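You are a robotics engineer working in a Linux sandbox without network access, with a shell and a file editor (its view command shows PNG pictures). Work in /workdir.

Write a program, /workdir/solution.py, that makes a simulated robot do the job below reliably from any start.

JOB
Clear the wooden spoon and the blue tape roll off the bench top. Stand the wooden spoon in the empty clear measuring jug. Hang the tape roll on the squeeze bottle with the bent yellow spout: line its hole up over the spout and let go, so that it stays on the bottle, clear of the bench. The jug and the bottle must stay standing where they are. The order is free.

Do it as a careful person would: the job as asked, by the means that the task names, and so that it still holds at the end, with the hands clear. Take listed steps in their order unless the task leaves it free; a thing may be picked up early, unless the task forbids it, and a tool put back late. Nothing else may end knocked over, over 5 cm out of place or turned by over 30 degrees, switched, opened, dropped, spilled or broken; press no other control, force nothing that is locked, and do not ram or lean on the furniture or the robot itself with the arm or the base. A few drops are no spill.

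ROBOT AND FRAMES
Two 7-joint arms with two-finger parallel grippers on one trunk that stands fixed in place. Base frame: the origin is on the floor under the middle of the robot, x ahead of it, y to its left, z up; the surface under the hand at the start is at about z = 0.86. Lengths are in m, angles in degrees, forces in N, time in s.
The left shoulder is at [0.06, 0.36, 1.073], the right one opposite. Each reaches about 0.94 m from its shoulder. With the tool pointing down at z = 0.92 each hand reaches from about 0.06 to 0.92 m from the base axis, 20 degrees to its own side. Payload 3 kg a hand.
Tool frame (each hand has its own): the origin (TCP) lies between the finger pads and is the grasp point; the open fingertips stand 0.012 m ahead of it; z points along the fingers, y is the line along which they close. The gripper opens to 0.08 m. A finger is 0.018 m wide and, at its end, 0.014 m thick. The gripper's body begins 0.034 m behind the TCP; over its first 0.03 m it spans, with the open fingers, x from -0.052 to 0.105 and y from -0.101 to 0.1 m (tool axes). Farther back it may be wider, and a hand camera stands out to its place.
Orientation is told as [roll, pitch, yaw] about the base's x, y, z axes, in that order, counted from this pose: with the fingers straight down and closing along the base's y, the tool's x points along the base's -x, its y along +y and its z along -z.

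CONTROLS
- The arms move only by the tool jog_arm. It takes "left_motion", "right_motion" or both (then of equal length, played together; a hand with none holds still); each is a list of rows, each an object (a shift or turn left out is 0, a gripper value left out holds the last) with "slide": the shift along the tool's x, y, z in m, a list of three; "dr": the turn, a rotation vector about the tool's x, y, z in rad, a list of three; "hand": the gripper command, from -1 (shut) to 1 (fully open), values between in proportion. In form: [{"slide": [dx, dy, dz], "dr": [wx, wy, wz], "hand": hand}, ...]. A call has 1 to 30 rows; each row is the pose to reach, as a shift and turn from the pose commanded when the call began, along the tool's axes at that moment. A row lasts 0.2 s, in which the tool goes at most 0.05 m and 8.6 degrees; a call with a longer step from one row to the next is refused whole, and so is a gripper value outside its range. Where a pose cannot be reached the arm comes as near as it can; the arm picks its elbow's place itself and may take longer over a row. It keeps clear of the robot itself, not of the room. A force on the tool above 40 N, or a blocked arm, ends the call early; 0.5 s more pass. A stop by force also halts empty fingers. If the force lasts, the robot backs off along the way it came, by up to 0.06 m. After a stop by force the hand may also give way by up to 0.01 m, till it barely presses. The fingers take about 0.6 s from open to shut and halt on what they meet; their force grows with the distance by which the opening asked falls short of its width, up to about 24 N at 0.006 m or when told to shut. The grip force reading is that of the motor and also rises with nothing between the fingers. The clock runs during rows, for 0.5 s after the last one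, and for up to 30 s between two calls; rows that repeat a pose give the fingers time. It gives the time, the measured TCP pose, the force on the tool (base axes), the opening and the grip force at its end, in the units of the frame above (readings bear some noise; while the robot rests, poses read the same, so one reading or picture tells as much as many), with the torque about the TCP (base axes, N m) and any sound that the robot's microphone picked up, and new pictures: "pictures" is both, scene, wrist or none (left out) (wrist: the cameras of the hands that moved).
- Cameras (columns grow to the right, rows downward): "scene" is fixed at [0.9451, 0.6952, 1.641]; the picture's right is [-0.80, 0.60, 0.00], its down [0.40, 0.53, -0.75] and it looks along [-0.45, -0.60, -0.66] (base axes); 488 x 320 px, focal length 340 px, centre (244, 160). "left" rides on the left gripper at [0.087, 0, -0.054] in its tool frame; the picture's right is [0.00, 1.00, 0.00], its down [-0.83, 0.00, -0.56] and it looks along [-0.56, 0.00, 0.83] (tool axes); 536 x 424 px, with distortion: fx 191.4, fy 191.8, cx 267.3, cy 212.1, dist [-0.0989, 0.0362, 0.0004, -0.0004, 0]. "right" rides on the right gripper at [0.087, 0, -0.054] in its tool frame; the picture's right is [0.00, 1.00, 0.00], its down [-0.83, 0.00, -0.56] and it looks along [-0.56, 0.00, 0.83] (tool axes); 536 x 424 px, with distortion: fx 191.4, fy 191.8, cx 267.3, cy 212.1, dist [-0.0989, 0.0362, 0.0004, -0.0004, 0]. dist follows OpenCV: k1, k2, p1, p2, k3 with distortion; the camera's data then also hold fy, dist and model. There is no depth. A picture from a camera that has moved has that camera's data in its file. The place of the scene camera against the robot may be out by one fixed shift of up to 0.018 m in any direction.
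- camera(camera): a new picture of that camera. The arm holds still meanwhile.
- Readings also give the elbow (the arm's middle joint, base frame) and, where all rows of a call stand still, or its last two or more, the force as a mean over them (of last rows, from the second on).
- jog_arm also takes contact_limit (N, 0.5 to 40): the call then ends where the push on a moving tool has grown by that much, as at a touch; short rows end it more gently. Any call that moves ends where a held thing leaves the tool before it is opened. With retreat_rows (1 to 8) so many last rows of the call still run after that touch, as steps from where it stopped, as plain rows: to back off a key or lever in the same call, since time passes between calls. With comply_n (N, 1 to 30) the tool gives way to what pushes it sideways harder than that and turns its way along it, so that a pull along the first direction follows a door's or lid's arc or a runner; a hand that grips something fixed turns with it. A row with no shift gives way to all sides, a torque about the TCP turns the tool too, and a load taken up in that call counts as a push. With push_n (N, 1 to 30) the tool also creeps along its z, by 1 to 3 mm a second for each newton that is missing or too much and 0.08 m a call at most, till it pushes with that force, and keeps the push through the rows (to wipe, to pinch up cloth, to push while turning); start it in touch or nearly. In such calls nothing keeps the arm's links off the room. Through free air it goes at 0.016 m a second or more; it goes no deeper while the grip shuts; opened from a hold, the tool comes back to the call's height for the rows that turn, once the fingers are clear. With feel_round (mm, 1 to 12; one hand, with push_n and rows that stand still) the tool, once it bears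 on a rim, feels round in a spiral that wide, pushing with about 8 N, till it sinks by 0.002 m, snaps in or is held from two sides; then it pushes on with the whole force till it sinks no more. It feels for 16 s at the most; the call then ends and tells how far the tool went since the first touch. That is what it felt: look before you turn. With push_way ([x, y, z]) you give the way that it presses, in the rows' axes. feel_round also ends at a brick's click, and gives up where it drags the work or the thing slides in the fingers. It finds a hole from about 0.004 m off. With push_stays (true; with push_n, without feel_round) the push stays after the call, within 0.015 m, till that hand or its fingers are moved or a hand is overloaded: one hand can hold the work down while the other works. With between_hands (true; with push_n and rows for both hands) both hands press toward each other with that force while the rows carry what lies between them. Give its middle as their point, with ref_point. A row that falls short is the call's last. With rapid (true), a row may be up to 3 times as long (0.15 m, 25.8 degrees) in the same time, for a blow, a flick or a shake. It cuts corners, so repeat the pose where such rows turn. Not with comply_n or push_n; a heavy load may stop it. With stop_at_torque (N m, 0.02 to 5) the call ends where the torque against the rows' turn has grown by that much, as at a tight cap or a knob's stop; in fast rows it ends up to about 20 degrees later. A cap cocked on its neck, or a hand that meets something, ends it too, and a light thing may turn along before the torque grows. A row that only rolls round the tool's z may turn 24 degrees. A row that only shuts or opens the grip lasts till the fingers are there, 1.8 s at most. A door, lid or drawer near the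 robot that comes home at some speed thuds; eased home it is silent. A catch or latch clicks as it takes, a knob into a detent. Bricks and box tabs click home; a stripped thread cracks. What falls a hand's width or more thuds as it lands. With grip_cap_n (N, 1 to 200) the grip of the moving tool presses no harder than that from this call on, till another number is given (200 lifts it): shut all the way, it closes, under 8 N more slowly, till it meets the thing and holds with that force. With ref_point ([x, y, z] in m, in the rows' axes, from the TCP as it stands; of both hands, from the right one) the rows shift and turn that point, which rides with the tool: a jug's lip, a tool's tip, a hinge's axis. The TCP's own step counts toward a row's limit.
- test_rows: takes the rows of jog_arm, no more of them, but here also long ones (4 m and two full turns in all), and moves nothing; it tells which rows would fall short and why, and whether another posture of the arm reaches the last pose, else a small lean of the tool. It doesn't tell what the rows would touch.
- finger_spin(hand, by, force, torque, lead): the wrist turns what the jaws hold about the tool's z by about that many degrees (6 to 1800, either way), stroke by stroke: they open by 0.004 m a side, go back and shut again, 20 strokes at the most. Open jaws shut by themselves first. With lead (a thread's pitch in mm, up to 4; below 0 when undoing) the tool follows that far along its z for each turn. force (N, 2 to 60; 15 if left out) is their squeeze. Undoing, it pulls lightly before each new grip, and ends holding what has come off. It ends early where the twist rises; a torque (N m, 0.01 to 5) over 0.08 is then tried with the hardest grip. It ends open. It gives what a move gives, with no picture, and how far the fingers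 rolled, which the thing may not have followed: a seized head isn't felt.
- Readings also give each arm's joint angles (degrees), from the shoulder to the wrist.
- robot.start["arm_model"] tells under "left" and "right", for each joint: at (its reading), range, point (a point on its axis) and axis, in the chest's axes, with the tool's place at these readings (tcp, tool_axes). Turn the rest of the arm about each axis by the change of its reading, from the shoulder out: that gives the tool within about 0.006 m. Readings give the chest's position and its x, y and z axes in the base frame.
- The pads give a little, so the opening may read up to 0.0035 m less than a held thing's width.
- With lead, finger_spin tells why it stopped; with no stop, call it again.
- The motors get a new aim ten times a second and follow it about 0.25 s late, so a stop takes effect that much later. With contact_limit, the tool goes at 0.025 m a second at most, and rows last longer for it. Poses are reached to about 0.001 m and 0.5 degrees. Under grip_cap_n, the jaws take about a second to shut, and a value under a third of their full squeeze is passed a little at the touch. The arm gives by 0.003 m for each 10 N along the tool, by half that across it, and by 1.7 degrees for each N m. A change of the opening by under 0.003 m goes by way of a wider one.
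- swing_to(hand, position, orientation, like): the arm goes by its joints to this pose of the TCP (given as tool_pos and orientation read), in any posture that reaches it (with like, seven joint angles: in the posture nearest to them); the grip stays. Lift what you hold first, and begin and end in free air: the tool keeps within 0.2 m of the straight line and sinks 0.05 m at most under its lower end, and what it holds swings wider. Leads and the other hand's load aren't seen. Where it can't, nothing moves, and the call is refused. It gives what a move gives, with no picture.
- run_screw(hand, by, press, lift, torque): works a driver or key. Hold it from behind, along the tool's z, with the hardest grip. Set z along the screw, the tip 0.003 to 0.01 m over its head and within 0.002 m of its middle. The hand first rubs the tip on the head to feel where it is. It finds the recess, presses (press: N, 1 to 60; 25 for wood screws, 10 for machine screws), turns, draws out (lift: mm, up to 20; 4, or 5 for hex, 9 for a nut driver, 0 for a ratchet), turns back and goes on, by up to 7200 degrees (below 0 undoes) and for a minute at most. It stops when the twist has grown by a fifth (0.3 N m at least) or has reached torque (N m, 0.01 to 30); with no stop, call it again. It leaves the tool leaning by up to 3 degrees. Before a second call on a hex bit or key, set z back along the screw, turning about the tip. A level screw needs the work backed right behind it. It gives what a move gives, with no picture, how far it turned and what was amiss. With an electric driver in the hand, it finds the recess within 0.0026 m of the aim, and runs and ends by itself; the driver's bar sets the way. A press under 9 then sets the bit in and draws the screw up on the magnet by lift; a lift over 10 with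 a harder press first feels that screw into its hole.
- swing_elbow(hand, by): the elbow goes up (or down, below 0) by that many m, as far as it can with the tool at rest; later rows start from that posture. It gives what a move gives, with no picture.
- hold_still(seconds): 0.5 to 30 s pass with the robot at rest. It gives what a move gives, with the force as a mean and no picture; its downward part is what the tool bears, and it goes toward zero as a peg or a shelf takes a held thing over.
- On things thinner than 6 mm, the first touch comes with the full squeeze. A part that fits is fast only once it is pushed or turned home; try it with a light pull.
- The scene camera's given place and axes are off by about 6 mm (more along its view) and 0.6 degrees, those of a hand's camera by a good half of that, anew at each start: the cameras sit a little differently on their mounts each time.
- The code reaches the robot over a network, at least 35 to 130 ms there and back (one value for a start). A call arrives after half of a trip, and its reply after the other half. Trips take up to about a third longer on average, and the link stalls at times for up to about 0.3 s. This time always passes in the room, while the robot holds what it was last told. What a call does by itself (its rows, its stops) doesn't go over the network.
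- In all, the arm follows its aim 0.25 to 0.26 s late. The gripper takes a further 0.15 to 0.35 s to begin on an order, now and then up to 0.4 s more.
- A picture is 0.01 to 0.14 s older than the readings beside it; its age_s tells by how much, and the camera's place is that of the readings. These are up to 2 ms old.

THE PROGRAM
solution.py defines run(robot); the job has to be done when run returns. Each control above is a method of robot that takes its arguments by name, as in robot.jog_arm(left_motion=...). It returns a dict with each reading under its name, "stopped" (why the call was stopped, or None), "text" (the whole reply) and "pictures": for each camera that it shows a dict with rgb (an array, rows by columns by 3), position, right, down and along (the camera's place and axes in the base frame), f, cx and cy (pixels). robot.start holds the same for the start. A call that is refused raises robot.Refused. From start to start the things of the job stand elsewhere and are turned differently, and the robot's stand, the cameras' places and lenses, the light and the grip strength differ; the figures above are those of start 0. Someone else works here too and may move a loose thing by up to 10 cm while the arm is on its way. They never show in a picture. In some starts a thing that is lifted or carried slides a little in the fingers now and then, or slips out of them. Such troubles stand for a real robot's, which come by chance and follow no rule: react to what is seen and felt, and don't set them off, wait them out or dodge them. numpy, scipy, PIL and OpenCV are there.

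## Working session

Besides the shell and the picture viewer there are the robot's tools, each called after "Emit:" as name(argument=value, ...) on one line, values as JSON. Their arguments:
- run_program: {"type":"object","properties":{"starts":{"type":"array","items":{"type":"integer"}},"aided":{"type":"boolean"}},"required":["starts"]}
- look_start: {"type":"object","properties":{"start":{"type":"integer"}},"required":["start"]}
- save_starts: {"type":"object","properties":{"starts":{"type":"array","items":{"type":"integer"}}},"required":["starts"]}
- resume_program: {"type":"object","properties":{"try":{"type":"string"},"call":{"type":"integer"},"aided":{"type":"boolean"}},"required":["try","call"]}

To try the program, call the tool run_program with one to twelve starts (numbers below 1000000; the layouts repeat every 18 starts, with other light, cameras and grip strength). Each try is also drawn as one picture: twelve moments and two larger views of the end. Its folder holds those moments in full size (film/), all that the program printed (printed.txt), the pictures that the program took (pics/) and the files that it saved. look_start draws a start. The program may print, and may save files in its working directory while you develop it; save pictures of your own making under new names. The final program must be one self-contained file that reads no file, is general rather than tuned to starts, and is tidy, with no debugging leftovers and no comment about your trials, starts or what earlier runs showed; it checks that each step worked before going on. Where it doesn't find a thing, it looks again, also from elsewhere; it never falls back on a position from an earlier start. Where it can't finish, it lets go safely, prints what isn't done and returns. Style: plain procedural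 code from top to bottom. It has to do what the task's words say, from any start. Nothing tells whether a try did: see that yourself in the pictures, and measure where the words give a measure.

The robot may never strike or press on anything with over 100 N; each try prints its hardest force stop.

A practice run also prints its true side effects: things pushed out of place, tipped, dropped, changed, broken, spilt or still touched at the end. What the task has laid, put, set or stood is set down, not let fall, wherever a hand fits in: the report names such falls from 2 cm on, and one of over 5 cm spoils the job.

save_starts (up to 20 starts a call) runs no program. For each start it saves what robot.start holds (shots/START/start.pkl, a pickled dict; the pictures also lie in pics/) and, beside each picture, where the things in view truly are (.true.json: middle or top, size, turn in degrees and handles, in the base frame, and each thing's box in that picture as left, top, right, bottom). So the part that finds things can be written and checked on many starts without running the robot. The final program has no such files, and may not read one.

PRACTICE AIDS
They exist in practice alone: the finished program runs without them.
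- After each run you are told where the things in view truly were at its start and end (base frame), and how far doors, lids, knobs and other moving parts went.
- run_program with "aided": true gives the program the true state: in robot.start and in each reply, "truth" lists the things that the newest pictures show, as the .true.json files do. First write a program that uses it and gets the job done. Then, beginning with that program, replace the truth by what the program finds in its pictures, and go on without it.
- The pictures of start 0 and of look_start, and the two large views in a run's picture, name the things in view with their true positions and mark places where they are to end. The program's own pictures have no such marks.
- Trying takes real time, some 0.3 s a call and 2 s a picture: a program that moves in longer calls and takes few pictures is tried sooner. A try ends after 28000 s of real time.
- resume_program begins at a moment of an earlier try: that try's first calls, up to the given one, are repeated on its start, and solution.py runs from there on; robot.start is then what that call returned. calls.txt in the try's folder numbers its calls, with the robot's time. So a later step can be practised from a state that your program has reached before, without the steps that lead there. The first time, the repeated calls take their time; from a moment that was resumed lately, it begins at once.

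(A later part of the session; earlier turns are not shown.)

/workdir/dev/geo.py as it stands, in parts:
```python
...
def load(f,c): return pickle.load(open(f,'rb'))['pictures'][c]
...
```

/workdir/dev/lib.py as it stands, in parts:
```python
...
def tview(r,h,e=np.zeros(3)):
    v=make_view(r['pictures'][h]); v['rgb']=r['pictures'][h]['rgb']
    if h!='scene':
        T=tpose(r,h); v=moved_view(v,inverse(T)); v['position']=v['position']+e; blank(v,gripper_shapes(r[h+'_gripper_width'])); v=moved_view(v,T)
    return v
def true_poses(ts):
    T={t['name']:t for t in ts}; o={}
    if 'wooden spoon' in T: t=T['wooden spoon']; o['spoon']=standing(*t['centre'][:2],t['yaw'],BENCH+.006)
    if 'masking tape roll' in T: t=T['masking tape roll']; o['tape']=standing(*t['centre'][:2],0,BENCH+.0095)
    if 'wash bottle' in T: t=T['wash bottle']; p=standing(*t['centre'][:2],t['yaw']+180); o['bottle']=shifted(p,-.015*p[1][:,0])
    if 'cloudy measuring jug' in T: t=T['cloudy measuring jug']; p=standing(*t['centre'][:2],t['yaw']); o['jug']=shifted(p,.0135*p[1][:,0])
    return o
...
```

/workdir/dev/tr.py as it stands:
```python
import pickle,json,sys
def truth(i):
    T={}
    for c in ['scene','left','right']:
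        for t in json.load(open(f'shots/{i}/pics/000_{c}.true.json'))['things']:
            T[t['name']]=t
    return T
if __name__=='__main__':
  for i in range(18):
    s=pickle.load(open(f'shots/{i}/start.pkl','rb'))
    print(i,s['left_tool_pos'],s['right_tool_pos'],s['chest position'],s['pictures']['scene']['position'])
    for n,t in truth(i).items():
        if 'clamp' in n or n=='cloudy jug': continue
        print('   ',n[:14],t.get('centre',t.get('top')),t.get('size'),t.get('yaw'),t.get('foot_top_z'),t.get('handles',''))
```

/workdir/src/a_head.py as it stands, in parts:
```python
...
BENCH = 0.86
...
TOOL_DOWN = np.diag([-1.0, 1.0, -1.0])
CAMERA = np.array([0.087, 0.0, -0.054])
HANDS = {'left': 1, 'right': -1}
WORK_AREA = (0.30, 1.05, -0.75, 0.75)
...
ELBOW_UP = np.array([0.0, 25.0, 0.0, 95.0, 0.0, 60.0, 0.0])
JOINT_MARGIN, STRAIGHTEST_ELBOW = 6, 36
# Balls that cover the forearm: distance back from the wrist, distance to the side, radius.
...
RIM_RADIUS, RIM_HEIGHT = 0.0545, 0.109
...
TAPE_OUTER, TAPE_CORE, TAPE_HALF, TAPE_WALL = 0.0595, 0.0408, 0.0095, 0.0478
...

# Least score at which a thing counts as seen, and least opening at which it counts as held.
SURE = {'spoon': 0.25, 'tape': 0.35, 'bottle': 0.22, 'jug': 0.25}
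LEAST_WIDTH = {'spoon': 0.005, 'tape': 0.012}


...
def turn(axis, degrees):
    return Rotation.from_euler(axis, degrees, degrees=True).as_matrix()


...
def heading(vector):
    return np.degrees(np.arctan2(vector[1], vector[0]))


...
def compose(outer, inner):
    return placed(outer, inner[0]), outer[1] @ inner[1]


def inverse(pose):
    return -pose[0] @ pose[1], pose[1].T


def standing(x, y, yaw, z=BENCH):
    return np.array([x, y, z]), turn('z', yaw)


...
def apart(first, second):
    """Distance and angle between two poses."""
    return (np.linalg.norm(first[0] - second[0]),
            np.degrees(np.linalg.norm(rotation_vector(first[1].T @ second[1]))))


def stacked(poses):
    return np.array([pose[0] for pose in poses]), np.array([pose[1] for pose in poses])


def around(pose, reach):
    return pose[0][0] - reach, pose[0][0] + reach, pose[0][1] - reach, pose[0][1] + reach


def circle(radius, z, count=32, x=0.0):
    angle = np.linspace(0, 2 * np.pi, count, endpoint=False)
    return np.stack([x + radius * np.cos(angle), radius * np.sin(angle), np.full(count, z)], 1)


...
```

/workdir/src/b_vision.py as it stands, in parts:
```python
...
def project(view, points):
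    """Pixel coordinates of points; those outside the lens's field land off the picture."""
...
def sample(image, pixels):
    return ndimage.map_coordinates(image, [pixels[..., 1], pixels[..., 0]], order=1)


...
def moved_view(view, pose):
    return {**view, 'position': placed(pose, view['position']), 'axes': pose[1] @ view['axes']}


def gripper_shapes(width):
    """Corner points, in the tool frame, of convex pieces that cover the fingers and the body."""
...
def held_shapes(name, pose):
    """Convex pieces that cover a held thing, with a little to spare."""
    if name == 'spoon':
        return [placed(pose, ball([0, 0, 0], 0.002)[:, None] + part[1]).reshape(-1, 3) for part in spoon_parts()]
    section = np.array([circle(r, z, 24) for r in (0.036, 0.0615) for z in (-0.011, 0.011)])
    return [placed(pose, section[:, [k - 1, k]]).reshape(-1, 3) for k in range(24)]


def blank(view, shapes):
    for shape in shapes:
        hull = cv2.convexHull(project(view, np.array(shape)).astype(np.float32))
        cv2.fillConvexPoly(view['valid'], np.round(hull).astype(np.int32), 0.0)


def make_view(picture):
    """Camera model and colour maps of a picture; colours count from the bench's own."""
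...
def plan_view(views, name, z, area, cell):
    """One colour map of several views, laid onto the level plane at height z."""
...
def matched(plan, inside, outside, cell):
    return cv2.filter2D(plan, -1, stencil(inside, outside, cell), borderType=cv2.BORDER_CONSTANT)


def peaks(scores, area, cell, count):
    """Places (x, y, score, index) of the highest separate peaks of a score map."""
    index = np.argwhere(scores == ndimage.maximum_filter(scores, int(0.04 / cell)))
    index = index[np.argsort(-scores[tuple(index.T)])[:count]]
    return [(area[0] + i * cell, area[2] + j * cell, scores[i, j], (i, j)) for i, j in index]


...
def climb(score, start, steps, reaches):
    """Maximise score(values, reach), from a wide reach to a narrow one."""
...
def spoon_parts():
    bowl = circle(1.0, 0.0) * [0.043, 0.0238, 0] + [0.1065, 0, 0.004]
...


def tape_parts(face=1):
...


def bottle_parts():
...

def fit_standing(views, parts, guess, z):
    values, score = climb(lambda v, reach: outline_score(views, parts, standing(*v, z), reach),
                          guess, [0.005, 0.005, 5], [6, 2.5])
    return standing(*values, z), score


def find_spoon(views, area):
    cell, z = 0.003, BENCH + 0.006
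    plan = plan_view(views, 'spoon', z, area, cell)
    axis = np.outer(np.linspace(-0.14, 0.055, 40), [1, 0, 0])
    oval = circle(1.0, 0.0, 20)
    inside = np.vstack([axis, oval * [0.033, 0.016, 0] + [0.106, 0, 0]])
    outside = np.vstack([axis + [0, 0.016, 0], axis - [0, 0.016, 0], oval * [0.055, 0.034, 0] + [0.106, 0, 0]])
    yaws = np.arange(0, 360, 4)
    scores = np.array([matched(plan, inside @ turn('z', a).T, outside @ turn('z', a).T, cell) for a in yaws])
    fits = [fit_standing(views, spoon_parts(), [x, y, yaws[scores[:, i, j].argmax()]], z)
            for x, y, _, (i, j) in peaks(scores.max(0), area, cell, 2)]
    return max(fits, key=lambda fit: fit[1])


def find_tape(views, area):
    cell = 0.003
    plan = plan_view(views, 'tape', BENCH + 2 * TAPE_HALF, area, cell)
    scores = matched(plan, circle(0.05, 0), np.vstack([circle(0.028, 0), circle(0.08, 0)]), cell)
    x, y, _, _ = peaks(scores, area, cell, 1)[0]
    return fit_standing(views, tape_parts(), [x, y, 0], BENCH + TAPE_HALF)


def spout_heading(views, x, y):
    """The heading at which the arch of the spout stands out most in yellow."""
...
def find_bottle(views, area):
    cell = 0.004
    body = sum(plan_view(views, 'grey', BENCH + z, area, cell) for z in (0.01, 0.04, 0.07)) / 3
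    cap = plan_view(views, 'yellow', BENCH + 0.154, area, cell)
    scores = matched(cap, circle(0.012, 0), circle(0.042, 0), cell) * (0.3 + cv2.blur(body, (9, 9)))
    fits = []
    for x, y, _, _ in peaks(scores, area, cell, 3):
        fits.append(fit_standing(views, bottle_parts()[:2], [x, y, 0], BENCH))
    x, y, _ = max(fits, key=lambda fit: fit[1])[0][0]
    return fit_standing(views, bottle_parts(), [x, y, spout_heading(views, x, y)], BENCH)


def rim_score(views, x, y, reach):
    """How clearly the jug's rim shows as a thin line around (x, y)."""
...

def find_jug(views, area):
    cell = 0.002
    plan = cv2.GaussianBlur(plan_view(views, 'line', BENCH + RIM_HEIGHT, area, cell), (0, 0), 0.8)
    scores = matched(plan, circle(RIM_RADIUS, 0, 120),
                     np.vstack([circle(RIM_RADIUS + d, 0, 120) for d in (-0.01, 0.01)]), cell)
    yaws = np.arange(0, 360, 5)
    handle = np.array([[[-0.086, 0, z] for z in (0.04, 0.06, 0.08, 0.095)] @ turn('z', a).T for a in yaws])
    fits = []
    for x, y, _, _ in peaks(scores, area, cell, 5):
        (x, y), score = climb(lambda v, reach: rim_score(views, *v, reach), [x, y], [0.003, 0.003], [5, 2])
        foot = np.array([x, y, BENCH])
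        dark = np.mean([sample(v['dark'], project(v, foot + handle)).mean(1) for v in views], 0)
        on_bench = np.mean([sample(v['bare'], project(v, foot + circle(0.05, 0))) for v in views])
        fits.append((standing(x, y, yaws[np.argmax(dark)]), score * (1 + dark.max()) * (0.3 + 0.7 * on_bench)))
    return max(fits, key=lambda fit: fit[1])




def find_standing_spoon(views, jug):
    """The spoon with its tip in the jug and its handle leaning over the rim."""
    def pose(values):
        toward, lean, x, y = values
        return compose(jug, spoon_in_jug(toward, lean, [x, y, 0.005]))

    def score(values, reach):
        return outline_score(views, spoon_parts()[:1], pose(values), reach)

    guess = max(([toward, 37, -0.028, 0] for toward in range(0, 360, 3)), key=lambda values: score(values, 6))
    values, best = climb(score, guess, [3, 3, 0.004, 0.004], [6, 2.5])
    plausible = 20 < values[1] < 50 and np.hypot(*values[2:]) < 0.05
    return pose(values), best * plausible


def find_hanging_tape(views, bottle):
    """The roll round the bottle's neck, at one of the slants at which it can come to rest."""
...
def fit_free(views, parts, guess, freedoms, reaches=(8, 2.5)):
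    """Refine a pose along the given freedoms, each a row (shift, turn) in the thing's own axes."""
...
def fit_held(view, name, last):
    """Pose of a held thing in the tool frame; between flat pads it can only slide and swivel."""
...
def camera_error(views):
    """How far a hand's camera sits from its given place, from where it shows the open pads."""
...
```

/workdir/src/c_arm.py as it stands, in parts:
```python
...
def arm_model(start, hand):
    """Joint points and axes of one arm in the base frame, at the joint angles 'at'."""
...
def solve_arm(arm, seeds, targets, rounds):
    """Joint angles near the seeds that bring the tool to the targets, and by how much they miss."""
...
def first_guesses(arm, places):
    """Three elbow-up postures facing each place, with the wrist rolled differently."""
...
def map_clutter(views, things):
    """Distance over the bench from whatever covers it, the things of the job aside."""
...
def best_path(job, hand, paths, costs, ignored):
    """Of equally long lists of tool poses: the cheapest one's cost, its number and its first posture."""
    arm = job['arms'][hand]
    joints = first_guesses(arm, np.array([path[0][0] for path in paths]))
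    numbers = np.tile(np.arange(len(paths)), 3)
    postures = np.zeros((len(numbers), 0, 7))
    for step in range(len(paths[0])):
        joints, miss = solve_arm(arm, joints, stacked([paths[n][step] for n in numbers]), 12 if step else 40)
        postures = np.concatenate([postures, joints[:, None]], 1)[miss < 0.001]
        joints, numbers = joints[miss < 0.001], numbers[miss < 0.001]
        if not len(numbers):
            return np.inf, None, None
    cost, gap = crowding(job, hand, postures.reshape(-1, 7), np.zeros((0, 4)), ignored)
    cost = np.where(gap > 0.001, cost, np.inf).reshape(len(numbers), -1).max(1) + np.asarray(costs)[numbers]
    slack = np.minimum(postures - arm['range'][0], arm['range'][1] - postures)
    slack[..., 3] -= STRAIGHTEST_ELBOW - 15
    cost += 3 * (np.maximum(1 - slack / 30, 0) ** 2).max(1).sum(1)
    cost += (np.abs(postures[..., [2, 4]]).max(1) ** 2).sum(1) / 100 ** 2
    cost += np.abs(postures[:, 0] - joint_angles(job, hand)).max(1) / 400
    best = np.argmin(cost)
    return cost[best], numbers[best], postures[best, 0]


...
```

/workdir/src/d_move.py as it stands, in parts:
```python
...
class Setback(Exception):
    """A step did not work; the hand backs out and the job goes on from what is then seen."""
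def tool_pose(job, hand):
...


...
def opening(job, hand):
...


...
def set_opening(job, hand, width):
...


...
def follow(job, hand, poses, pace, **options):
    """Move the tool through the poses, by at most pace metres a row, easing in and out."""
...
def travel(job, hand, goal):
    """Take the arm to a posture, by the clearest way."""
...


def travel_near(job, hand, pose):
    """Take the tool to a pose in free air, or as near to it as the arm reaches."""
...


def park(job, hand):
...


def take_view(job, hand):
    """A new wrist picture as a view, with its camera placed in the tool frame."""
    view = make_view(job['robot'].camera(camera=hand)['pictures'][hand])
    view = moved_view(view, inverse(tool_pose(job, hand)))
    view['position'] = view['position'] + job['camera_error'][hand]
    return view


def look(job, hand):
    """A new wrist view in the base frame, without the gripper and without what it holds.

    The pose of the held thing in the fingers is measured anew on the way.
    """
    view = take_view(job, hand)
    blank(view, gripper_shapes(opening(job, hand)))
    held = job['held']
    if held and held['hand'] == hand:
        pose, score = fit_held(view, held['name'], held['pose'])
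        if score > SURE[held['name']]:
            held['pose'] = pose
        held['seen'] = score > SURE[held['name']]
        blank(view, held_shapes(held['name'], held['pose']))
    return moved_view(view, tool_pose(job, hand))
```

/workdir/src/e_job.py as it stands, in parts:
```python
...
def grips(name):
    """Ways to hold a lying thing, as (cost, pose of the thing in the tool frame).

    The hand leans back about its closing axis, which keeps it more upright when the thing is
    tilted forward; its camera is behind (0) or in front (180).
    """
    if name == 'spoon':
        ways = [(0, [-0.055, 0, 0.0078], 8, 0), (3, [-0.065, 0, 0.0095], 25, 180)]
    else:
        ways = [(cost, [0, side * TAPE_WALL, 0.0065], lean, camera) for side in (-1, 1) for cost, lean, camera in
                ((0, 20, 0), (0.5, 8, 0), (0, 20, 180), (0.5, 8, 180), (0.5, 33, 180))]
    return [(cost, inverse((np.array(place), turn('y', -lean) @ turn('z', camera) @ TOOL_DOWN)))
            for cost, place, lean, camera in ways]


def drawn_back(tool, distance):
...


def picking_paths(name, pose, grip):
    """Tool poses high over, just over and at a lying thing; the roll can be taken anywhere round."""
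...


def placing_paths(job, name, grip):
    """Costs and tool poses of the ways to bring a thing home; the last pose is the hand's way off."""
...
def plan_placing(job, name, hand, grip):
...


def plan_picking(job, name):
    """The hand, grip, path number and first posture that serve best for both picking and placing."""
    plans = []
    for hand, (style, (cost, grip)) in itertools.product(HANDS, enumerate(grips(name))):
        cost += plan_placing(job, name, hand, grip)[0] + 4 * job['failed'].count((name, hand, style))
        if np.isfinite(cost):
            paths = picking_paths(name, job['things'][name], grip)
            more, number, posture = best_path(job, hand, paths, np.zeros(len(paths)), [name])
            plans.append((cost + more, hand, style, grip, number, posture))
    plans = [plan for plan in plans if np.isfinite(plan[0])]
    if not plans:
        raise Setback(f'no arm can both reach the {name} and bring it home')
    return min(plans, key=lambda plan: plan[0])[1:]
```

```bash
cd /workdir && cat >> dev/lib.py <<'EOF'
def layout_job(i):
    s=pickle.load(open(f'shots/{i}/start.pkl','rb')); ts=list(truth0(i).values())
    f=glob.glob(f'runs/011_start{i+18}/survey.pkl')
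    if f:
        D=pickle.load(open(f[0],'rb')); V=[tview(d,list(d['pictures'])[0]) for d in D[1:]]; ts=sum([d['truth'] for d in D],[])
    else: V=[tview(s,h) for h in('left','right','scene')]
    job={'now':dict(s),'arms':{h:arm_model(s,h) for h in HANDS},'things':true_poses(ts),'held':None,'failed':[]}
    job['clutter']=map_clutter(V,job['things'])
    for h in HANDS:
        arm=job['arms'][h]; p=(PARKED*[1,HANDS[h],1],TOOL_DOWN)
        q,m=solve_arm(arm,first_guesses(arm,p[0][None])[1:2],stacked([p]),40); job['now'][h+'_joint angles']=q[0]
    return job
EOF
cat > dev/t8.py <<'EOF'
from lib import *
for i in (1,5):
    job=layout_job(i); print(i,{n:(p[0][:2],round(heading(p[1][:,0]))) for n,p in job['things'].items()})
    for hand in HANDS:
      for off,lean,cam,roll in itertools.product((0.03,0.055,0.08),(-10,0,8,20),(0,180),(-10,0,10)):
        grip=inverse((np.array([-off,0,0.008]),turn('x',roll)@turn('y',-lean)@turn('z',cam)@TOOL_DOWN))
        paths=picking_paths('spoon',job['things']['spoon'],grip); c1,_,q=best_path(job,hand,paths,np.zeros(len(paths)),['spoon'])
        if np.isfinite(c1):
            c2,k,q2=plan_placing(job,'spoon',hand,grip)
            if c1+c2<12: print(hand,off,lean,cam,roll,'%.1f %.1f'%(c1,c2),q.round(),k)
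EOF
python3 dev/t8.py
```

```text
1 {'spoon': (array([ 0.783, -0.043]), -97), 'tape': (array([0.611, 0.215]), 0), 'bottle': (array([0.771, 0.175]), 59), 'jug': (array([ 0.607, -0.212]), 15)}
left 0.03 -10 0 10 6.7 1.3 [ 37.  62. -18.  40.   3.  73. -67.] 16
left 0.03 0 0 10 5.8 0.8 [ 26.  55.   3.  53.  -6.  63. -67.] 21
left 0.03 8 0 10 6.0 0.3 [ 23.  52.   6.  59.  -0.  58. -72.] 21
left 0.03 20 0 0 7.2 0.3 [ 19.  60.  10.  43.  11.  71. -77.] 21
left 0.03 20 0 10 6.0 0.3 [ 17.  50.  11.  65.  10.  51. -80.] 21
left 0.03 20 180 0 7.3 0.8 [ 29.  61. -15.  42.  34.  75.  97.] 20
left 0.03 20 180 10 5.6 0.9 [ 34.  51. -16.  63.  35.  56.  90.] 21
left 0.055 -10 0 10 6.3 1.0 [ 28.  56.  -0.  49. -14.  69. -64.] 17
left 0.055 0 0 10 6.2 0.6 [ 24.  51.   3.  58.  -6.  61. -68.] 21
left 0.055 0 180 10 5.8 2.1 [ 40.  54. -25.  58.  19.  62. 102.] 20
left 0.055 8 0 10 6.5 0.3 [ 21.  49.   6.  63.   0.  56. -73.] 21
left 0.055 8 180 10 4.7 0.8 [ 38.  51. -22.  62.  25.  58.  96.] 21
left 0.055 20 0 0 8.2 0.4 [ 16.  57.  10.  49.  11.  69. -79.] 20
left 0.055 20 180 0 5.7 0.3 [ 28.  58. -15.  48.  34.  73.  94.] 20
left 0.055 20 180 10 4.8 0.2 [23. 47. -0. 67. 22. 52. 93.] 21
left 0.08 -10 0 10 7.1 1.3 [ 26.  53.   0.  56. -14.  66. -65.] 17
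left 0.08 -10 180 10 5.5 1.8 [ 42.  56. -30.  56.  13.  66. 105.] 19
left 0.08 0 180 10 3.3 0.3 [ 39.  52. -25.  62.  19.  60. 100.] 20
left 0.08 8 180 0 4.6 0.2 [ 30.  60. -19.  43.  25.  78.  98.] 20
left 0.08 8 180 10 2.3 0.2 [ 36.  49. -21.  66.  25.  57.  94.] 21
left 0.08 20 180 10 4.4 1.1 [21. 46.  0. 70. 22. 52. 90.] 21
right 0.03 -10 0 0 9.7 0.8 [ 34.  57. -21.  49.  28.  72. 112.] 15
right 0.03 -10 0 10 7.4 0.9 [ 41.  50. -25.  67.  27.  55. 109.] 15
right 0.055 -10 0 10 8.1 0.3 [ 41.  54. -25.  60.  27.  57. 112.] 15
right 0.055 0 180 10 5.3 2.0 [ 28.  57.  -0.  48.  -6.  67. -53.] 11
right 0.08 -10 180 10 4.3 1.5 [ 27.  56.   3.  52.   1.  58. -56.] 11
5 {'spoon': (array([ 0.732, -0.047]), -91), 'tape': (array([0.743, 0.331]), 0), 'bottle': (array([ 0.587, -0.009]), 72), 'jug': (array([ 0.576, -0.185]), 21)}
left 0.03 8 0 -10 11.3 0.4 [ 24.  57.   5.  46.   7.  83. -65.] 19
left 0.08 20 0 -10 8.0 0.3 [ 25.  45.  -7.  68.  28.  72. -79.] 19
left 0.08 20 180 -10 8.4 0.2 [ 31.  46. -16.  68.  35.  74.  98.] 18
right 0.055 0 180 0 9.3 1.7 [ 27.  48.   2.  62.  -2.  70. -60.] 11
```

```bash
cd /workdir && cat > dev/t8.py <<'EOF'
from lib import *
for i in (1,5):
    job=layout_job(i); print(i,{n:(p[0][:2],round(heading(p[1][:,0]))) for n,p in job['things'].items()})
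    out=[]
    for hand in HANDS:
      for off,lean,cam,roll,skew in itertools.product((0.02,0.055,0.08,0.105,0.125),(-12,0,12),(0,180),(-4,0,4),(-20,0,20)):
        grip=inverse((np.array([-off,0,0.008]),turn('z',skew)@turn('x',roll)@turn('y',-lean)@turn('z',cam)@TOOL_DOWN))
        paths=picking_paths('spoon',job['things']['spoon'],grip); c1,_,q=best_path(job,hand,paths,np.zeros(len(paths)),['spoon'])
        if c1<9:
            grip=inverse((np.array([-off,0,0.008]),turn('x',roll)@turn('y',-lean)@turn('z',cam)@TOOL_DOWN))
            c2,k,q2=plan_placing(job,'spoon',hand,grip)
            if c1+c2<12: out.append((c1+c2+abs(skew)/10+abs(roll)/4,hand,off,lean,cam,roll,skew,'%.1f %.1f'%(c1,c2),q.round(),k))
    for o in sorted(out,key=lambda o:o[0])[:14]: print(*o[1:])
EOF
python3 dev/t8.py
```

```text
1 {'spoon': (array([ 0.783, -0.043]), -97), 'tape': (array([0.611, 0.215]), 0), 'bottle': (array([0.771, 0.175]), 59), 'jug': (array([ 0.607, -0.212]), 15)}
left 0.105 0 180 0 0 2.9 0.3 [ 31.  61. -22.  42.  19.  80. 100.] 20
left 0.105 0 180 4 0 2.0 0.2 [ 34.  55. -23.  54.  19.  70.  98.] 20
left 0.08 12 180 0 0 3.5 0.3 [ 29.  58. -18.  47.  27.  75.  96.] 20
left 0.125 0 180 0 0 3.5 0.5 [ 31.  58. -22.  47.  19.  78.  98.] 20
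left 0.08 12 180 4 0 3.0 0.2 [ 32.  53. -18.  57.  28.  67.  94.] 20
left 0.125 -12 180 4 0 3.0 0.7 [ 37.  58. -28.  50.  11.  75. 102.] 19
left 0.105 12 180 0 0 3.1 1.6 [ 28.  55. -17.  51.  27.  74.  94.] 20
left 0.125 0 180 4 0 3.4 0.5 [ 34.  53. -23.  57.  18.  69.  97.] 21
left 0.105 -12 180 4 0 3.6 0.8 [ 37.  61. -28.  44.  11.  78. 104.] 18
left 0.125 -12 180 0 -20 3.0 0.7 [26. 55. -6. 51. -7. 74. 88.] 18
left 0.105 12 180 4 0 3.5 1.2 [ 30.  51. -18.  60.  27.  66.  92.] 21
left 0.08 12 180 4 20 2.7 0.2 [ 36.  51. -23.  63.  29.  61. 113.] 20
left 0.08 0 180 4 0 4.9 0.3 [ 35.  58. -23.  49.  19.  73. 101.] 20
left 0.125 -12 180 4 -20 2.6 0.7 [27. 50. -6. 60. -8. 65. 89.] 19
5 {'spoon': (array([ 0.732, -0.047]), -91), 'tape': (array([0.743, 0.331]), 0), 'bottle': (array([ 0.587, -0.009]), 72), 'jug': (array([ 0.576, -0.185]), 21)}
left 0.125 12 0 -4 0 2.3 0.3 [  1.  41.  25.  78.  -4.  63. -68.] 20
left 0.125 12 0 0 0 3.6 0.3 [  1.  39.  26.  83.  -5.  57. -68.] 20
left 0.125 12 180 -4 0 2.9 0.2 [ 33.  40. -19.  77.  27.  66.  97.] 19
right 0.105 0 180 0 20 4.7 0.3 [ 23.  60.  21.  43. -18.  79. -72.] 11
right 0.125 -12 180 0 20 5.0 0.4 [ 20.  62.  26.  42. -11.  76. -75.] 10
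left 0.105 12 180 -4 0 6.2 0.2 [ 35.  42. -19.  75.  28.  67.  98.] 19
right 0.125 -12 180 4 20 4.6 0.4 [ 17.  56.  27.  54. -12.  66. -74.] 10
right 0.125 -12 0 0 20 6.1 0.3 [31. 60. -2. 42. 14. 76. 98.] 14
right 0.105 0 180 0 0 8.7 0.3 [ 24.  60.  18.  43. -15.  79. -53.] 11
left 0.125 12 0 0 -20 6.7 0.3 [ -1.  42.  29.  78.  -8.  64. -86.] 20
right 0.02 0 0 0 20 7.0 0.4 [30. 43. -5. 70.  4. 67. 96.] 13
left 0.125 12 180 0 -20 7.3 0.2 [ 32.  40. -16.  77.  25.  66.  78.] 19
right 0.105 -12 180 0 20 7.2 0.4 [ 16.  57.  26.  52. -11.  72. -75.] 10
left 0.125 12 0 -4 -20 6.3 0.3 [  1.  45.  28.  72.  -8.  70. -86.] 20
```

Emit:
look_start(start=5)

```text
t: 0.0
left_tool_pos: [0.5781, 0.3039, 1.2365]
left_orientation: [0.0, 0.0, 0.0]
left_wrist_force: [-1.0, -0.1, -0.2]
left_torque: [-0.01, -0.03, 0.0]
left_gripper_width: 0.0801
left_grasp_force: 0.0
left_joint angles: [4.4, -7.1, 1.6, 102.4, 0.2, 84.7, 6.0]
left_elbow: [0.1038, 0.3553, 1.3965]
right_tool_pos: [0.5846, -0.19, 1.2131]
right_orientation: [0.0, 0.0, 0.0]
right_wrist_force: [-0.3, 0.1, 0.1]
right_torque: [0.03, -0.04, 0.01]
right_gripper_width: 0.0801
right_grasp_force: 0.0
right_joint angles: [12.8, -1.9, 5.1, 99.9, 0.2, 82.0, 17.8]
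right_elbow: [0.1258, -0.3355, 1.389]
chest position: [0.0, -0.0002, 1.0728]
chest axes: [[1.0, -0.0002, 0.0], [0.0002, 1.0, 0.0], [0.0, 0.0, 1.0]]
pictures: runs/012_start5/pics/000_scene.png, runs/012_start5/pics/000_right.png, runs/012_start5/pics/000_left.png
```

View /workdir/runs/012_start5/pics/000_scene.png

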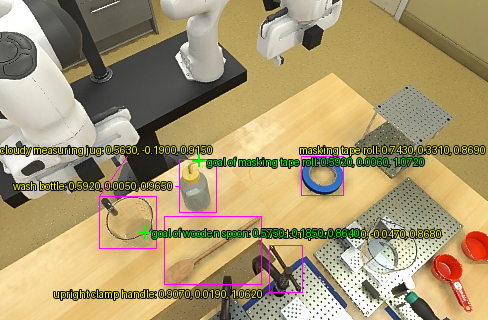

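```bash
cd /workdir && python3 - <<'EOF'
s=open('src/e_job.py').read()
s=s.replace("""        ways = [(0, [-0.055, 0, 0.0078], 8, 0), (3, [-0.065, 0, 0.0095], 25, 180)]
""","""        ways = [(near + level + camera / 120, [-back, 0, 0.0065 + 0.00011 * abs(lean)], lean, camera)
                for near, back in ((0, 0.055), (1, 0.025), (1, 0.085), (3, 0.12))
                for level, lean in ((0, 8), (1, -6), (2, 20)) for camera in (0, 180)]
""")
a=s.index('def plan_picking')
s=s[:a]+'''def plan_picking(job, name):
    """The hand, grip, path number and first posture that serve best for both picking and placing."""
    picks = []
    for hand, (style, (cost, grip)) in itertools.product(HANDS, enumerate(grips(name))):
        paths = picking_paths(name, job['things'][name], grip)
        more, number, posture = best_path(job, hand, paths, np.zeros(len(paths)), [name])
        picks.append((cost + more + 3 * job['failed'].count((name, hand, style)), hand, style, grip, number, posture))
    least, plan = np.inf, None
    for cost, hand, style, grip, number, posture in sorted(picks, key=lambda pick: pick[0]):
        if cost < least:
            cost += plan_placing(job, name, hand, grip)[0]
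        if cost < least:
            least, plan = cost, (hand, style, grip, number, posture)
    if plan is None:
        raise Setback(f'no arm can both reach the {name} and bring it home')
    return plan


# ---------------------------------------------------------------- the steps of the job

def is_home(job, name):
    return name in job['things'] and job['things'][name][0][2] > BENCH + 0.05


def locate(job, views, name, area):
    """Pose of a thing within an area, or None if the views do not show it clearly."""
    things = job['things']
    fits = [{'spoon': find_spoon, 'tape': find_tape, 'bottle': find_bottle, 'jug': find_jug}[name](views, area)]
    if name == 'spoon' and name in job['lifted']:
        fits.append(find_standing_spoon(views, things['jug']))
    if name == 'tape' and name in job['lifted']:
        fits.append(find_hanging_tape(views, things['bottle']))
    pose, score = max(fits, key=lambda fit: fit[1])
    return pose if score > SURE[name] else None


def survey(job):
    """Look over the whole bench, and from further places if a thing is not seen."""
    for hand in HANDS:
        park(job, hand)
        set_opening(job, hand, 0.08)
    shots, things = [], job['things']
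    for x, sides in ((0.58, (0.1, 0.44)), (0.5, (0.27, 0.6))):
        for hand, side in HANDS.items():
            for y in sides:
                spin = turn('y', 15) @ TOOL_DOWN
                travel_near(job, hand, ([x, side * y, 1.28] - spin @ CAMERA, spin))
                shots.append((hand, tool_pose(job, hand), take_view(job, hand)))
            park(job, hand)
            if hand not in job['camera_error']:
                first = moved_view(make_view(job['robot'].start['pictures'][hand]), inverse(job['first_poses'][hand]))
                job['camera_error'][hand] = camera_error([first] + [view for own, _, view in shots if own == hand])
        views = [moved_view(corrected(job, hand, view), tool) for hand, tool, view in shots]
        unseen = []
        for name in ('jug', 'bottle', 'spoon', 'tape'):
            pose = locate(job, views, name, WORK_AREA)
            if pose is not None:
                things[name] = pose
            elif name in HOMES or name not in things:
                things.pop(name, None)
                unseen.append(name)
        if not unseen:
            break
    job['clutter'] = map_clutter(views, things)
    job['surveyed'] = True


def look_again(job, hand, name, slack):
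    """Correct a thing's pose from close by; more than slack metres off, the plan no longer holds."""
    known = job['things'][name]
    views = [look(job, hand)]
    pose, score = refit(views, name, known)
    if score < CLEAR[name]:
        pose = locate(job, views, name, around(known, 0.2)) or (pose if score > SURE[name] else None)
    if pose is None:
        job['surveyed'] = False
        raise Setback(f'the {name} is not where it was')
    job['things'][name] = pose
    far, angle = apart(known, pose)
    if far > slack or angle > 12:
        job['trying'] = None
        raise Setback(f'the {name} has been moved')


def pick_up(job, name):
    hand, style, grip, number, posture = plan_picking(job, name)
    take_turn(job, hand)
    job['trying'] = name, hand, style
    set_opening(job, hand, OPEN_TO_PICK[name])
    travel(job, hand, posture)
    for step, slack in ((1, 0.02), (2, 0.008)):
        look_again(job, hand, name, slack)
        path = picking_paths(name, job['things'][name], grip)[number]
        follow(job, hand, [path[step]], 0.02, **({'contact_limit': 4} if step == 2 else {}))
    look_again(job, hand, name, 0.006)
    set_opening(job, hand, 0)
    if not LEAST_WIDTH[name] < opening(job, hand) < 2.6 * LEAST_WIDTH[name]:
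        set_opening(job, hand, OPEN_TO_PICK[name])
        raise Setback(f'the fingers did not close on the {name}')
    grip = compose(inverse(tool_pose(job, hand)), job['things'].pop(name))
    grip[0][1] = grips(name)[style][1][0][1]
    job['held'] = {'name': name, 'hand': hand, 'pose': grip, 'path': path, 'posture': posture, 'way_out': []}
    job['lifted'].add(name)
    job['surveyed'] = False
    follow(job, hand, [path[0]], 0.015)
    look(job, hand)


def put_back(job):
    """Lay the held thing down where it was taken from."""
    held = job['held']
    travel(job, held['hand'], held['posture'])
    try:
        follow(job, held['hand'], held['path'], 0.01, contact_limit=10)
    except Setback:
        pass
    job['held'], job['surveyed'] = None, False
    set_opening(job, held['hand'], OPEN_TO_PICK[held['name']])


def bring_home(job):
    """Take the held thing home in stages, checking the grip and the goal before each."""
    held = job['held']
    name, hand, planned = held['name'], held['hand'], held['pose']
    cost, number, posture = plan_placing(job, name, hand, planned)
    if not np.isfinite(cost):
        put_back(job)
        raise Setback(f'the {name} cannot be brought home in this grip')
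    travel(job, hand, posture)
    for first, last, pace in STAGES[name]:
        look_again(job, hand, HOMES[name], 0.015)
        path = placing_paths(job, name, held['pose'])[1][number]
        held['way_out'] = path[:first][::-1]
        far, angle = apart(planned, held['pose'])
        if far > 0.015 or angle > 10:
            raise Setback(f'the {name} has shifted in the fingers')
        follow(job, hand, path[first:last], pace)
    job['things'][name] = compose(tool_pose(job, hand), held['pose'])
    job['held'] = None
    set_opening(job, hand, OPEN_TO_LEAVE[name])
    follow(job, hand, path[-1:], 0.01)
    job['surveyed'] = False


def take_turn(job, hand):
    """Only one arm works at a time."""
    if job['hand'] != hand:
        park(job, job['hand'])
    job['hand'] = hand


def back_out(job):
    """After a setback, leave the tight place by the way that the hand came."""
    hand, held = job['hand'], job['held']
    try:
        if held:
            follow(job, hand, held['way_out'] or [tool_pose(job, hand)], 0.008)
            held['way_out'] = []
        elif tool_pose(job, hand)[0][2] < BENCH + 0.25:
            follow(job, hand, [drawn_back(tool_pose(job, hand), 0.06)], 0.015)
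    except Setback as setback:
        print('While backing out:', setback)


def move_thing(job, name):
    """Bring one thing home, trying again after setbacks until the pictures show it there."""
    for attempts_left in range(ATTEMPTS, -1, -1):
        try:
            if job['held'] and (not attempts_left or job['held']['name'] != name):
                put_back(job)
            if not job['held'] and not job['surveyed']:
                survey(job)
            if is_home(job, name) or not attempts_left:
                return
            if not job['held'] and not {name, HOMES[name]} <= set(job['things']):
                print(f'The {name} or the {HOMES[name]} is nowhere to be seen.')
                return
            if not job['held']:
                pick_up(job, name)
            bring_home(job)
        except (Setback, job['robot'].Refused) as setback:
            print('Setback:', setback)
            job['failed'].append(job['trying'])
            back_out(job)


def run(robot):
    job = {'robot': robot, 'now': robot.start, 'arms': {hand: arm_model(robot.start, hand) for hand in HANDS},
           'camera_error': {}, 'things': {}, 'clutter': np.ones((1, 1)), 'surveyed': False, 'lifted': set(),
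           'hand': 'left', 'held': None, 'trying': None, 'failed': []}
    job['first_poses'] = {hand: tool_pose(job, hand) for hand in HANDS}
    for name in ('spoon', 'tape', 'spoon'):
        move_thing(job, name)
    for name, home in HOMES.items():
        print(f'Done: the {name} is at the {home}.' if is_home(job, name) else f'Not done: the {name} is not at the {home}.')
'''
open('src/e_job.py','w').write(s)

s=open('src/d_move.py').read()
a=s.index('def take_view')
s=s[:a]+'''def take_view(job, hand):
    """A new wrist picture as a view, with its camera placed in the tool frame."""
    view = make_view(job['robot'].camera(camera=hand)['pictures'][hand])
    return {**moved_view(view, inverse(tool_pose(job, hand))), 'opening': opening(job, hand)}


def corrected(job, hand, view):
    """The view from where its camera truly sits, without the gripper."""
    view = {**view, 'position': view['position'] + job['camera_error'][hand], 'valid': view['valid'].copy()}
    blank(view, gripper_shapes(view['opening']))
    return view


def look(job, hand):
    """A new wrist view in the base frame; a held thing is measured in the fingers and blanked."""
    view = corrected(job, hand, take_view(job, hand))
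    held = job['held']
    if held:
        pose, score = fit_held(view, held['name'], held['pose'])
        if score > SURE[held['name']]:
            held['pose'] = pose
        blank(view, held_shapes(held['name'], held['pose']))
    return moved_view(view, tool_pose(job, hand))
'''
open('src/d_move.py','w').write(s)

s=open('src/a_head.py').read()
s=s.replace('''# Least score at which a thing counts as seen, and least opening at which it counts as held.
SURE = {'spoon': 0.25, 'tape': 0.35, 'bottle': 0.22, 'jug': 0.25}
LEAST_WIDTH = {'spoon': 0.005, 'tape': 0.012}
''','''# Each thing's way home is gone in stages: (first pose, end, pace), with a look before each.
STAGES = {'spoon': [(0, 2, 0.012), (2, 4, 0.008)], 'tape': [(0, 2, 0.012), (2, 4, 0.008), (4, 7, 0.007), (7, 9, 0.006)]}
HOMES = {'spoon': 'jug', 'tape': 'bottle'}
ATTEMPTS = 10

# Least scores at which a thing counts as seen, and as seen so well that no search is needed.
SURE = {'spoon': 0.25, 'tape': 0.35, 'bottle': 0.22, 'jug': 0.25}
CLEAR = {'spoon': 0.45, 'tape': 0.6, 'bottle': 0.35, 'jug': 0.4}
OPEN_TO_PICK = {'spoon': 0.04, 'tape': 0.05}
OPEN_TO_LEAVE = {'spoon': 0.04, 'tape': 0.032}
LEAST_WIDTH = {'spoon': 0.006, 'tape': 0.012}
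''')
open('src/a_head.py','w').write(s)

s=open('src/b_vision.py').read()
s=s.replace('''    return fit_standing(views, tape_parts(), [x, y, 0], BENCH + TAPE_HALF)
''','''    return refit(views, 'tape', standing(x, y, 0, BENCH + TAPE_HALF))
''')
s=s.replace('''def find_spoon(views, area):''','''def refit(views, name, guess):
    """Pose and score of a thing that rests on the bench close to the guess."""
    if name == 'jug':
        return fit_jug(views, *guess[0][:2], heading(guess[1][:, 0]))
    parts = {'spoon': spoon_parts, 'tape': tape_parts, 'bottle': bottle_parts}[name]()
    freedoms = [[0.005, 0, 0, 0, 0, 0], [0, 0.005, 0, 0, 0, 0], [0, 0, 0, 0, 0, 4]]
    return fit_free(views, parts, guess, np.array(freedoms[:2] if name == 'tape' else freedoms))


def find_spoon(views, area):''')
a=s.index('def fit_standing'); b=s.index('def refit')
s=s[:a]+s[b:]
s=s.replace('''    fits = [fit_standing(views, spoon_parts(), [x, y, yaws[scores[:, i, j].argmax()]], z)
''','''    fits = [refit(views, 'spoon', standing(x, y, yaws[scores[:, i, j].argmax()], z))
''')
s=s.replace('''    fits = []
    for x, y, _, _ in peaks(scores, area, cell, 3):
        fits.append(fit_standing(views, bottle_parts()[:2], [x, y, 0], BENCH))
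    x, y, _ = max(fits, key=lambda fit: fit[1])[0][0]
    return fit_standing(views, bottle_parts(), [x, y, spout_heading(views, x, y)], BENCH)
''','''    fits = [fit_free(views, bottle_parts()[:2], standing(x, y, 0), 0.005 * np.eye(6)[:2])
            for x, y, _, _ in peaks(scores, area, cell, 3)]
    x, y, _ = max(fits, key=lambda fit: fit[1])[0][0]
    return refit(views, 'bottle', standing(x, y, spout_heading(views, x, y)))
''')
a=s.index('def find_jug'); b=s.index('def find_standing_spoon')
s=s[:a]+'''def fit_jug(views, x, y, yaw):
    (x, y), score = climb(lambda v, reach: rim_score(views, *v, reach), [x, y], [0.003, 0.003], [5, 2])
    return standing(x, y, yaw), score


def find_jug(views, area):
    """The best rim that has a dark handle beside it and bare bench under it."""
    cell = 0.002
    plan = cv2.GaussianBlur(plan_view(views, 'line', BENCH + RIM_HEIGHT, area, cell), (0, 0), 0.8)
    scores = matched(plan, circle(RIM_RADIUS, 0, 120),
                     np.vstack([circle(RIM_RADIUS + d, 0, 120) for d in (-0.01, 0.01)]), cell)
    yaws = np.arange(0, 360, 5)
    handle = np.array([[[-0.086, 0, z] for z in (0.04, 0.06, 0.08, 0.095)] @ turn('z', a).T for a in yaws])
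    fits = []
    for x, y, _, _ in peaks(scores, area, cell, 5):
        (foot, _), score = fit_jug(views, x, y, 0)
        dark = np.mean([sample(v['dark'], project(v, foot + handle)).mean(1) for v in views], 0)
        on_bench = np.mean([sample(v['bare'], project(v, foot + circle(0.05, 0))) for v in views])
        fits.append(((foot, turn('z', yaws[np.argmax(dark)])), score * (1 + dark.max()) / 2 * (0.3 + 0.7 * on_bench)))
    return max(fits, key=lambda fit: fit[1])


'''+s[b:]
open('src/b_vision.py','w').write(s)
s=open('src/a_head.py').read()
s=s.replace("'bottle': 0.22, 'jug': 0.25}","'bottle': 0.22, 'jug': 0.13}").replace("'bottle': 0.35, 'jug': 0.4}","'bottle': 0.35, 'jug': 0.25}")
open('src/a_head.py','w').write(s)
s=open('src/c_arm.py').read()
s=s.replace("    slack[..., 3] -= STRAIGHTEST_ELBOW - 15\n","    slack[..., 3] = np.minimum(slack[..., 3], postures[..., 3] - STRAIGHTEST_ELBOW + 10)\n    slack[..., 5] = np.minimum(slack[..., 5], MOST_FOLDED_WRIST - postures[..., 5])\n")
open('src/c_arm.py','w').write(s)
s=open('src/a_head.py').read()
s=s.replace("JOINT_MARGIN, STRAIGHTEST_ELBOW = 6, 36","JOINT_MARGIN, STRAIGHTEST_ELBOW, MOST_FOLDED_WRIST = 6, 36, 140")
open('src/a_head.py','w').write(s)
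EOF
cat > dev/t7.py <<'EOF'
from lib import *
for i in range(18):
    job=layout_job(i)
    for n in('spoon','tape'):
        t0=time.time()
        try:
            hand,style,grip,num,q=plan_picking(job,n)
        except (Setback,KeyError) as e: print(i,e); continue
        t=time.time()-t0
        paths=picking_paths(n,job['things'][n],grip); c1=best_path(job,hand,paths,np.zeros(len(paths)),[n])[0]
        c2,k,q2=plan_placing(job,n,hand,grip)
        print(i,n,hand,style,'pick %.1f'%c1,num,q.round(),'place %.1f'%c2,k,q2.round(),'%.1fs'%t)
EOF
python3 dev/t7.py; python3 dev/t2.py
```

```text
0 spoon right 0 pick 0.1 0 [ 15.  -3.   4. 142.  -2.  33.   9.] place 0.4 15 [-18.  13.   3.  90.  38. 112.  51.] 0.5s
0 tape left 6 pick 0.1 21 [-13.  17.   4. 114.   8.  45. -60.] place 4.1 0 [ 25.  10.   2.  97. -12.  77. -70.] 0.7s
1 spoon left 13 pick 3.2 0 [ 30.  59. -19.  45.  25.  77.  98.] place 0.2 20 [ 39.  42.  12.  58. -14.  29.   8.] 0.5s
1 tape left 8 pick 0.1 11 [ 12.  15.   8. 114.  -2.  60.   6.] place 5.7 1 [  -9.   36.   25.   60.   -3.   90. -109.] 0.8s
2 spoon right 1 pick 0.2 0 [ 46.  15.   0. 115.  -8.  55. -54.] place 0.8 9 [ -14.   -8.   -3.  116.   36.  111. -134.] 0.6s
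2 tape left 8 pick 0.1 11 [  1.  -2.   7. 136.  -1.  54.  -6.] place 4.1 0 [  4.  -2.   7. 112.  13.  69. -89.] 0.9s
3 spoon right 0 pick 1.1 0 [ 37.  20.  -1. 109.  -9.  46.  59.] place 0.3 12 [  3.  12.  -1.  91. -39. 112. -51.] 0.6s
3 tape left 8 pick 0.1 7 [ -2.  15.   2. 115. -10.  53. -69.] place 4.4 0 [ 10.  -4.   6. 117.  11.  60. -56.] 0.7s
4 spoon right 0 pick 0.3 0 [37. 38. -4. 80. -6. 61. 84.] place 0.3 18 [ 11.  22. -12.  79. -41. 106. -62.] 0.5s
4 tape left 6 pick 0.1 21 [-17.  15.   4. 116.   8.  45. -64.] place 4.2 0 [ 13.  -3.   4. 114. -13.  67. -97.] 0.7s
5 spoon left 22 pick 1.9 0 [ -4.  39.  30.  86.   0.  52. -72.] place 0.8 20 [  46.   43.    1.   44.   -7.   53. -170.] 0.5s
5 tape left 3 pick 0.2 13 [-8. 32.  8. 87. -2. 69. 15.] place 4.1 0 [ 11.  22.  19.  83.   5.  75. -80.] 0.7s
6 spoon right 0 pick 0.2 0 [  9.  21.  20. 110.  -0.  46. -56.] place 0.4 18 [-18.   1.   1. 105.  36. 112.  46.] 0.4s
6 tape left 8 pick 0.2 8 [  2.  32.   0.  87.  -8.  65. -55.] place 4.1 0 [ -2.  14.  16.  93.   8.  71. -79.] 0.7s
7 spoon right 0 pick 0.2 0 [ 29.  29.   7.  94.   5.  55. -81.] place 0.3 9 [ 16.  37. -17.  57. -38. 106. -73.] 0.5s
7 no arm can both reach the tape and bring it home
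8 spoon left 6 pick 0.2 0 [ 14.  14.  18. 120.   4.  43. -60.] place 0.3 21 [  50.   38.   -2.   72.  -13.   19. -163.] 0.4s
8 tape left 6 pick 0.2 3 [  3.  19. -13. 111.  -1.  43.  36.] place 4.2 0 [  3.  -3.   4. 111.   4.  83.  18.] 0.7s
9 spoon right 0 pick 1.9 0 [ 49.  28. -25.  99.   5.  59. 110.] place 0.3 21 [-10.  -1.  14. 106. -33. 115. -42.] 0.7s
9 tape left 6 pick 0.1 21 [ -2.  18.   2. 113.   7.  44. -50.] place 9.8 2 [ 7. 26.  7. 72. -0. 94. 14.] 0.7s
10 spoon right 0 pick 0.3 0 [50. 32. -5. 90. -6. 58. 90.] place 0.4 12 [ 20.  25.  -3.  74. -45. 106. -65.] 0.5s
10 tape left 8 pick 0.1 8 [  3.  27.   0.  97.  -8.  62. -53.] place 4.1 0 [  2.  22.   7.  80.   9.  76. -84.] 0.7s
11 spoon right 6 pick 0.7 0 [  31.   45.   20.   68.  -15.   77. -178.] place 0.3 18 [ 11.   5.  14. 105. -40. 106. -49.] 0.7s
11 tape left 3 pick 0.1 12 [ -9.   6.  -4. 127.  -2.  56. -12.] place 4.1 0 [ -3.  33.   8.  64.   8.  83. -87.] 0.7s
12 spoon right 0 pick 0.5 0 [ 56.  30. -23.  95.   4.  56.  85.] place 0.3 5 [ -4.  -5.  13. 111. -33. 113. -43.] 0.5s
12 tape left 1 pick 0.1 19 [-10.  14.   7. 118.   8.  48. -84.] place 4.2 0 [ 22. -18.   2. 130. -12.  66. -96.] 0.7s
13 spoon right 8 pick 1.0 0 [27. 38.  7. 78. -3. 70. 19.] place 0.9 12 [ 36.  24.  -4.  84. -53. 110. -58.] 0.6s
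13 tape left 1 pick 0.3 21 [ 10.  52.  -0.  55.   5.  66. -37.] place 4.6 0 [   5.   -6.   -2.  119.  -10.   59. -132.] 0.7s
14 spoon right 0 pick 0.2 0 [  10.   11.   10.  121.    7.   52. -120.] place 0.3 18 [  7.   5.   1. 101. -39. 110. -50.] 0.6s
14 tape left 3 pick 0.1 12 [  2.  23.   8. 101.  -2.  64.  11.] place 4.5 0 [ -9. -20.   0. 133.  11.  60. -59.] 0.9s
15 spoon left 0 pick 0.2 0 [ 25.  13.   9. 121.  -3.  38.   2.] place 0.4 3 [  57.   43.  -11.   58.  -24.   34. -139.] 0.5s
15 tape left 8 pick 0.2 10 [ -2.  43.  -2.  69.  -3.  75. -33.] place 4.5 0 [  -8.    5.   10.  101.    5.   84. -153.] 0.7s
16 spoon right 0 pick 0.2 0 [ 41.  23.   1. 105.  -8.  47.  51.] place 0.3 13 [ 20.  30. -15.  68. -39. 107. -66.] 0.7s
16 tape left 3 pick 0.8 16 [ -2.  55. -12.  49.  16.  82.  48.] place 9.3 2 [  -8.   24.   17.   77.   -8.   93. -184.] 0.7s
17 spoon right 0 pick 0.6 0 [  15.   30.   14.   92.   -0.   63. -125.] place 0.3 17 [ 15.   2.  14. 103. -38. 111. -48.] 0.6s
17 tape left 6 pick 0.1 23 [ -8.  20.  -1. 110.   6.  43. -29.] place 4.2 0 [ 17.  -2.   4. 113. -13.  67. -96.] 0.7s
19 spoon   4.0  -0.5   -0.0 s0.71 | tape   2.7   1.0    0.0 s0.89 | bottle   3.0   2.1   -1.6 s0.50 | jug   2.3   2.5    0.0 s0.37 2.5s
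20 spoon  -3.4  -1.4   -0.4 s0.61 | tape  -3.1   0.9    0.0 s0.80 | bottle  -3.1  -2.2   -2.1 s0.43 | jug  -7.8   3.1   -3.0 s0.31 2.0s
22 spoon   5.2   3.3    0.7 s0.65 | tape   6.7   4.9    0.0 s0.80 | bottle   5.4   1.9   -0.5 s0.46 | jug  -0.4   1.1   -4.0 s0.40 2.1s
23 spoon   1.5  -1.3   -0.5 s0.73 | tape   0.6  -0.5    0.0 s0.84 | bottle   2.0  -2.7   -0.1 s0.49 | jug   1.1  -1.7   -1.0 s0.33 2.2s
25 spoon  -1.9   2.6   -0.5 s0.70 | tape   1.1   2.8    0.0 s0.75 | bottle   1.0   1.2    1.0 s0.53 | jug   1.3   0.5   -3.0 s0.25 2.2s
26 spoon  -2.5  -2.0    0.1 s0.47 | tape  -2.3  -6.5    0.0 s0.80 | bottle  -2.7  -4.6   -0.9 s0.53 | jug  -4.1   3.1    2.0 s0.27 2.0s
28 spoon   2.5   2.6    0.2 s0.55 | tape   1.8   0.2    0.0 s0.64 | bottle   0.9   0.0    1.1 s0.44 | jug   2.0   2.3    1.0 s0.31 2.3s
31 spoon  -3.6  -1.6    0.4 s0.64 | tape  -2.5  -1.7    0.0 s0.79 | bottle  -4.0  -3.9   -0.8 s0.49 | jug  -3.4  -1.3    1.0 s0.33 2.1s
33 spoon   2.6  -0.8   -0.3 s0.68 | tape   1.2   0.1    0.0 s0.86 | bottle   2.0  -0.4   -0.1 s0.54 | jug   1.1   1.1    0.0 s0.35 2.2s
34 spoon   0.9   4.2   -0.5 s0.60 | tape   0.0   3.4    0.0 s0.68 | bottle  -0.1   2.8    0.1 s0.55 | jug  -0.8   1.5   -2.0 s0.25 2.2s
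```

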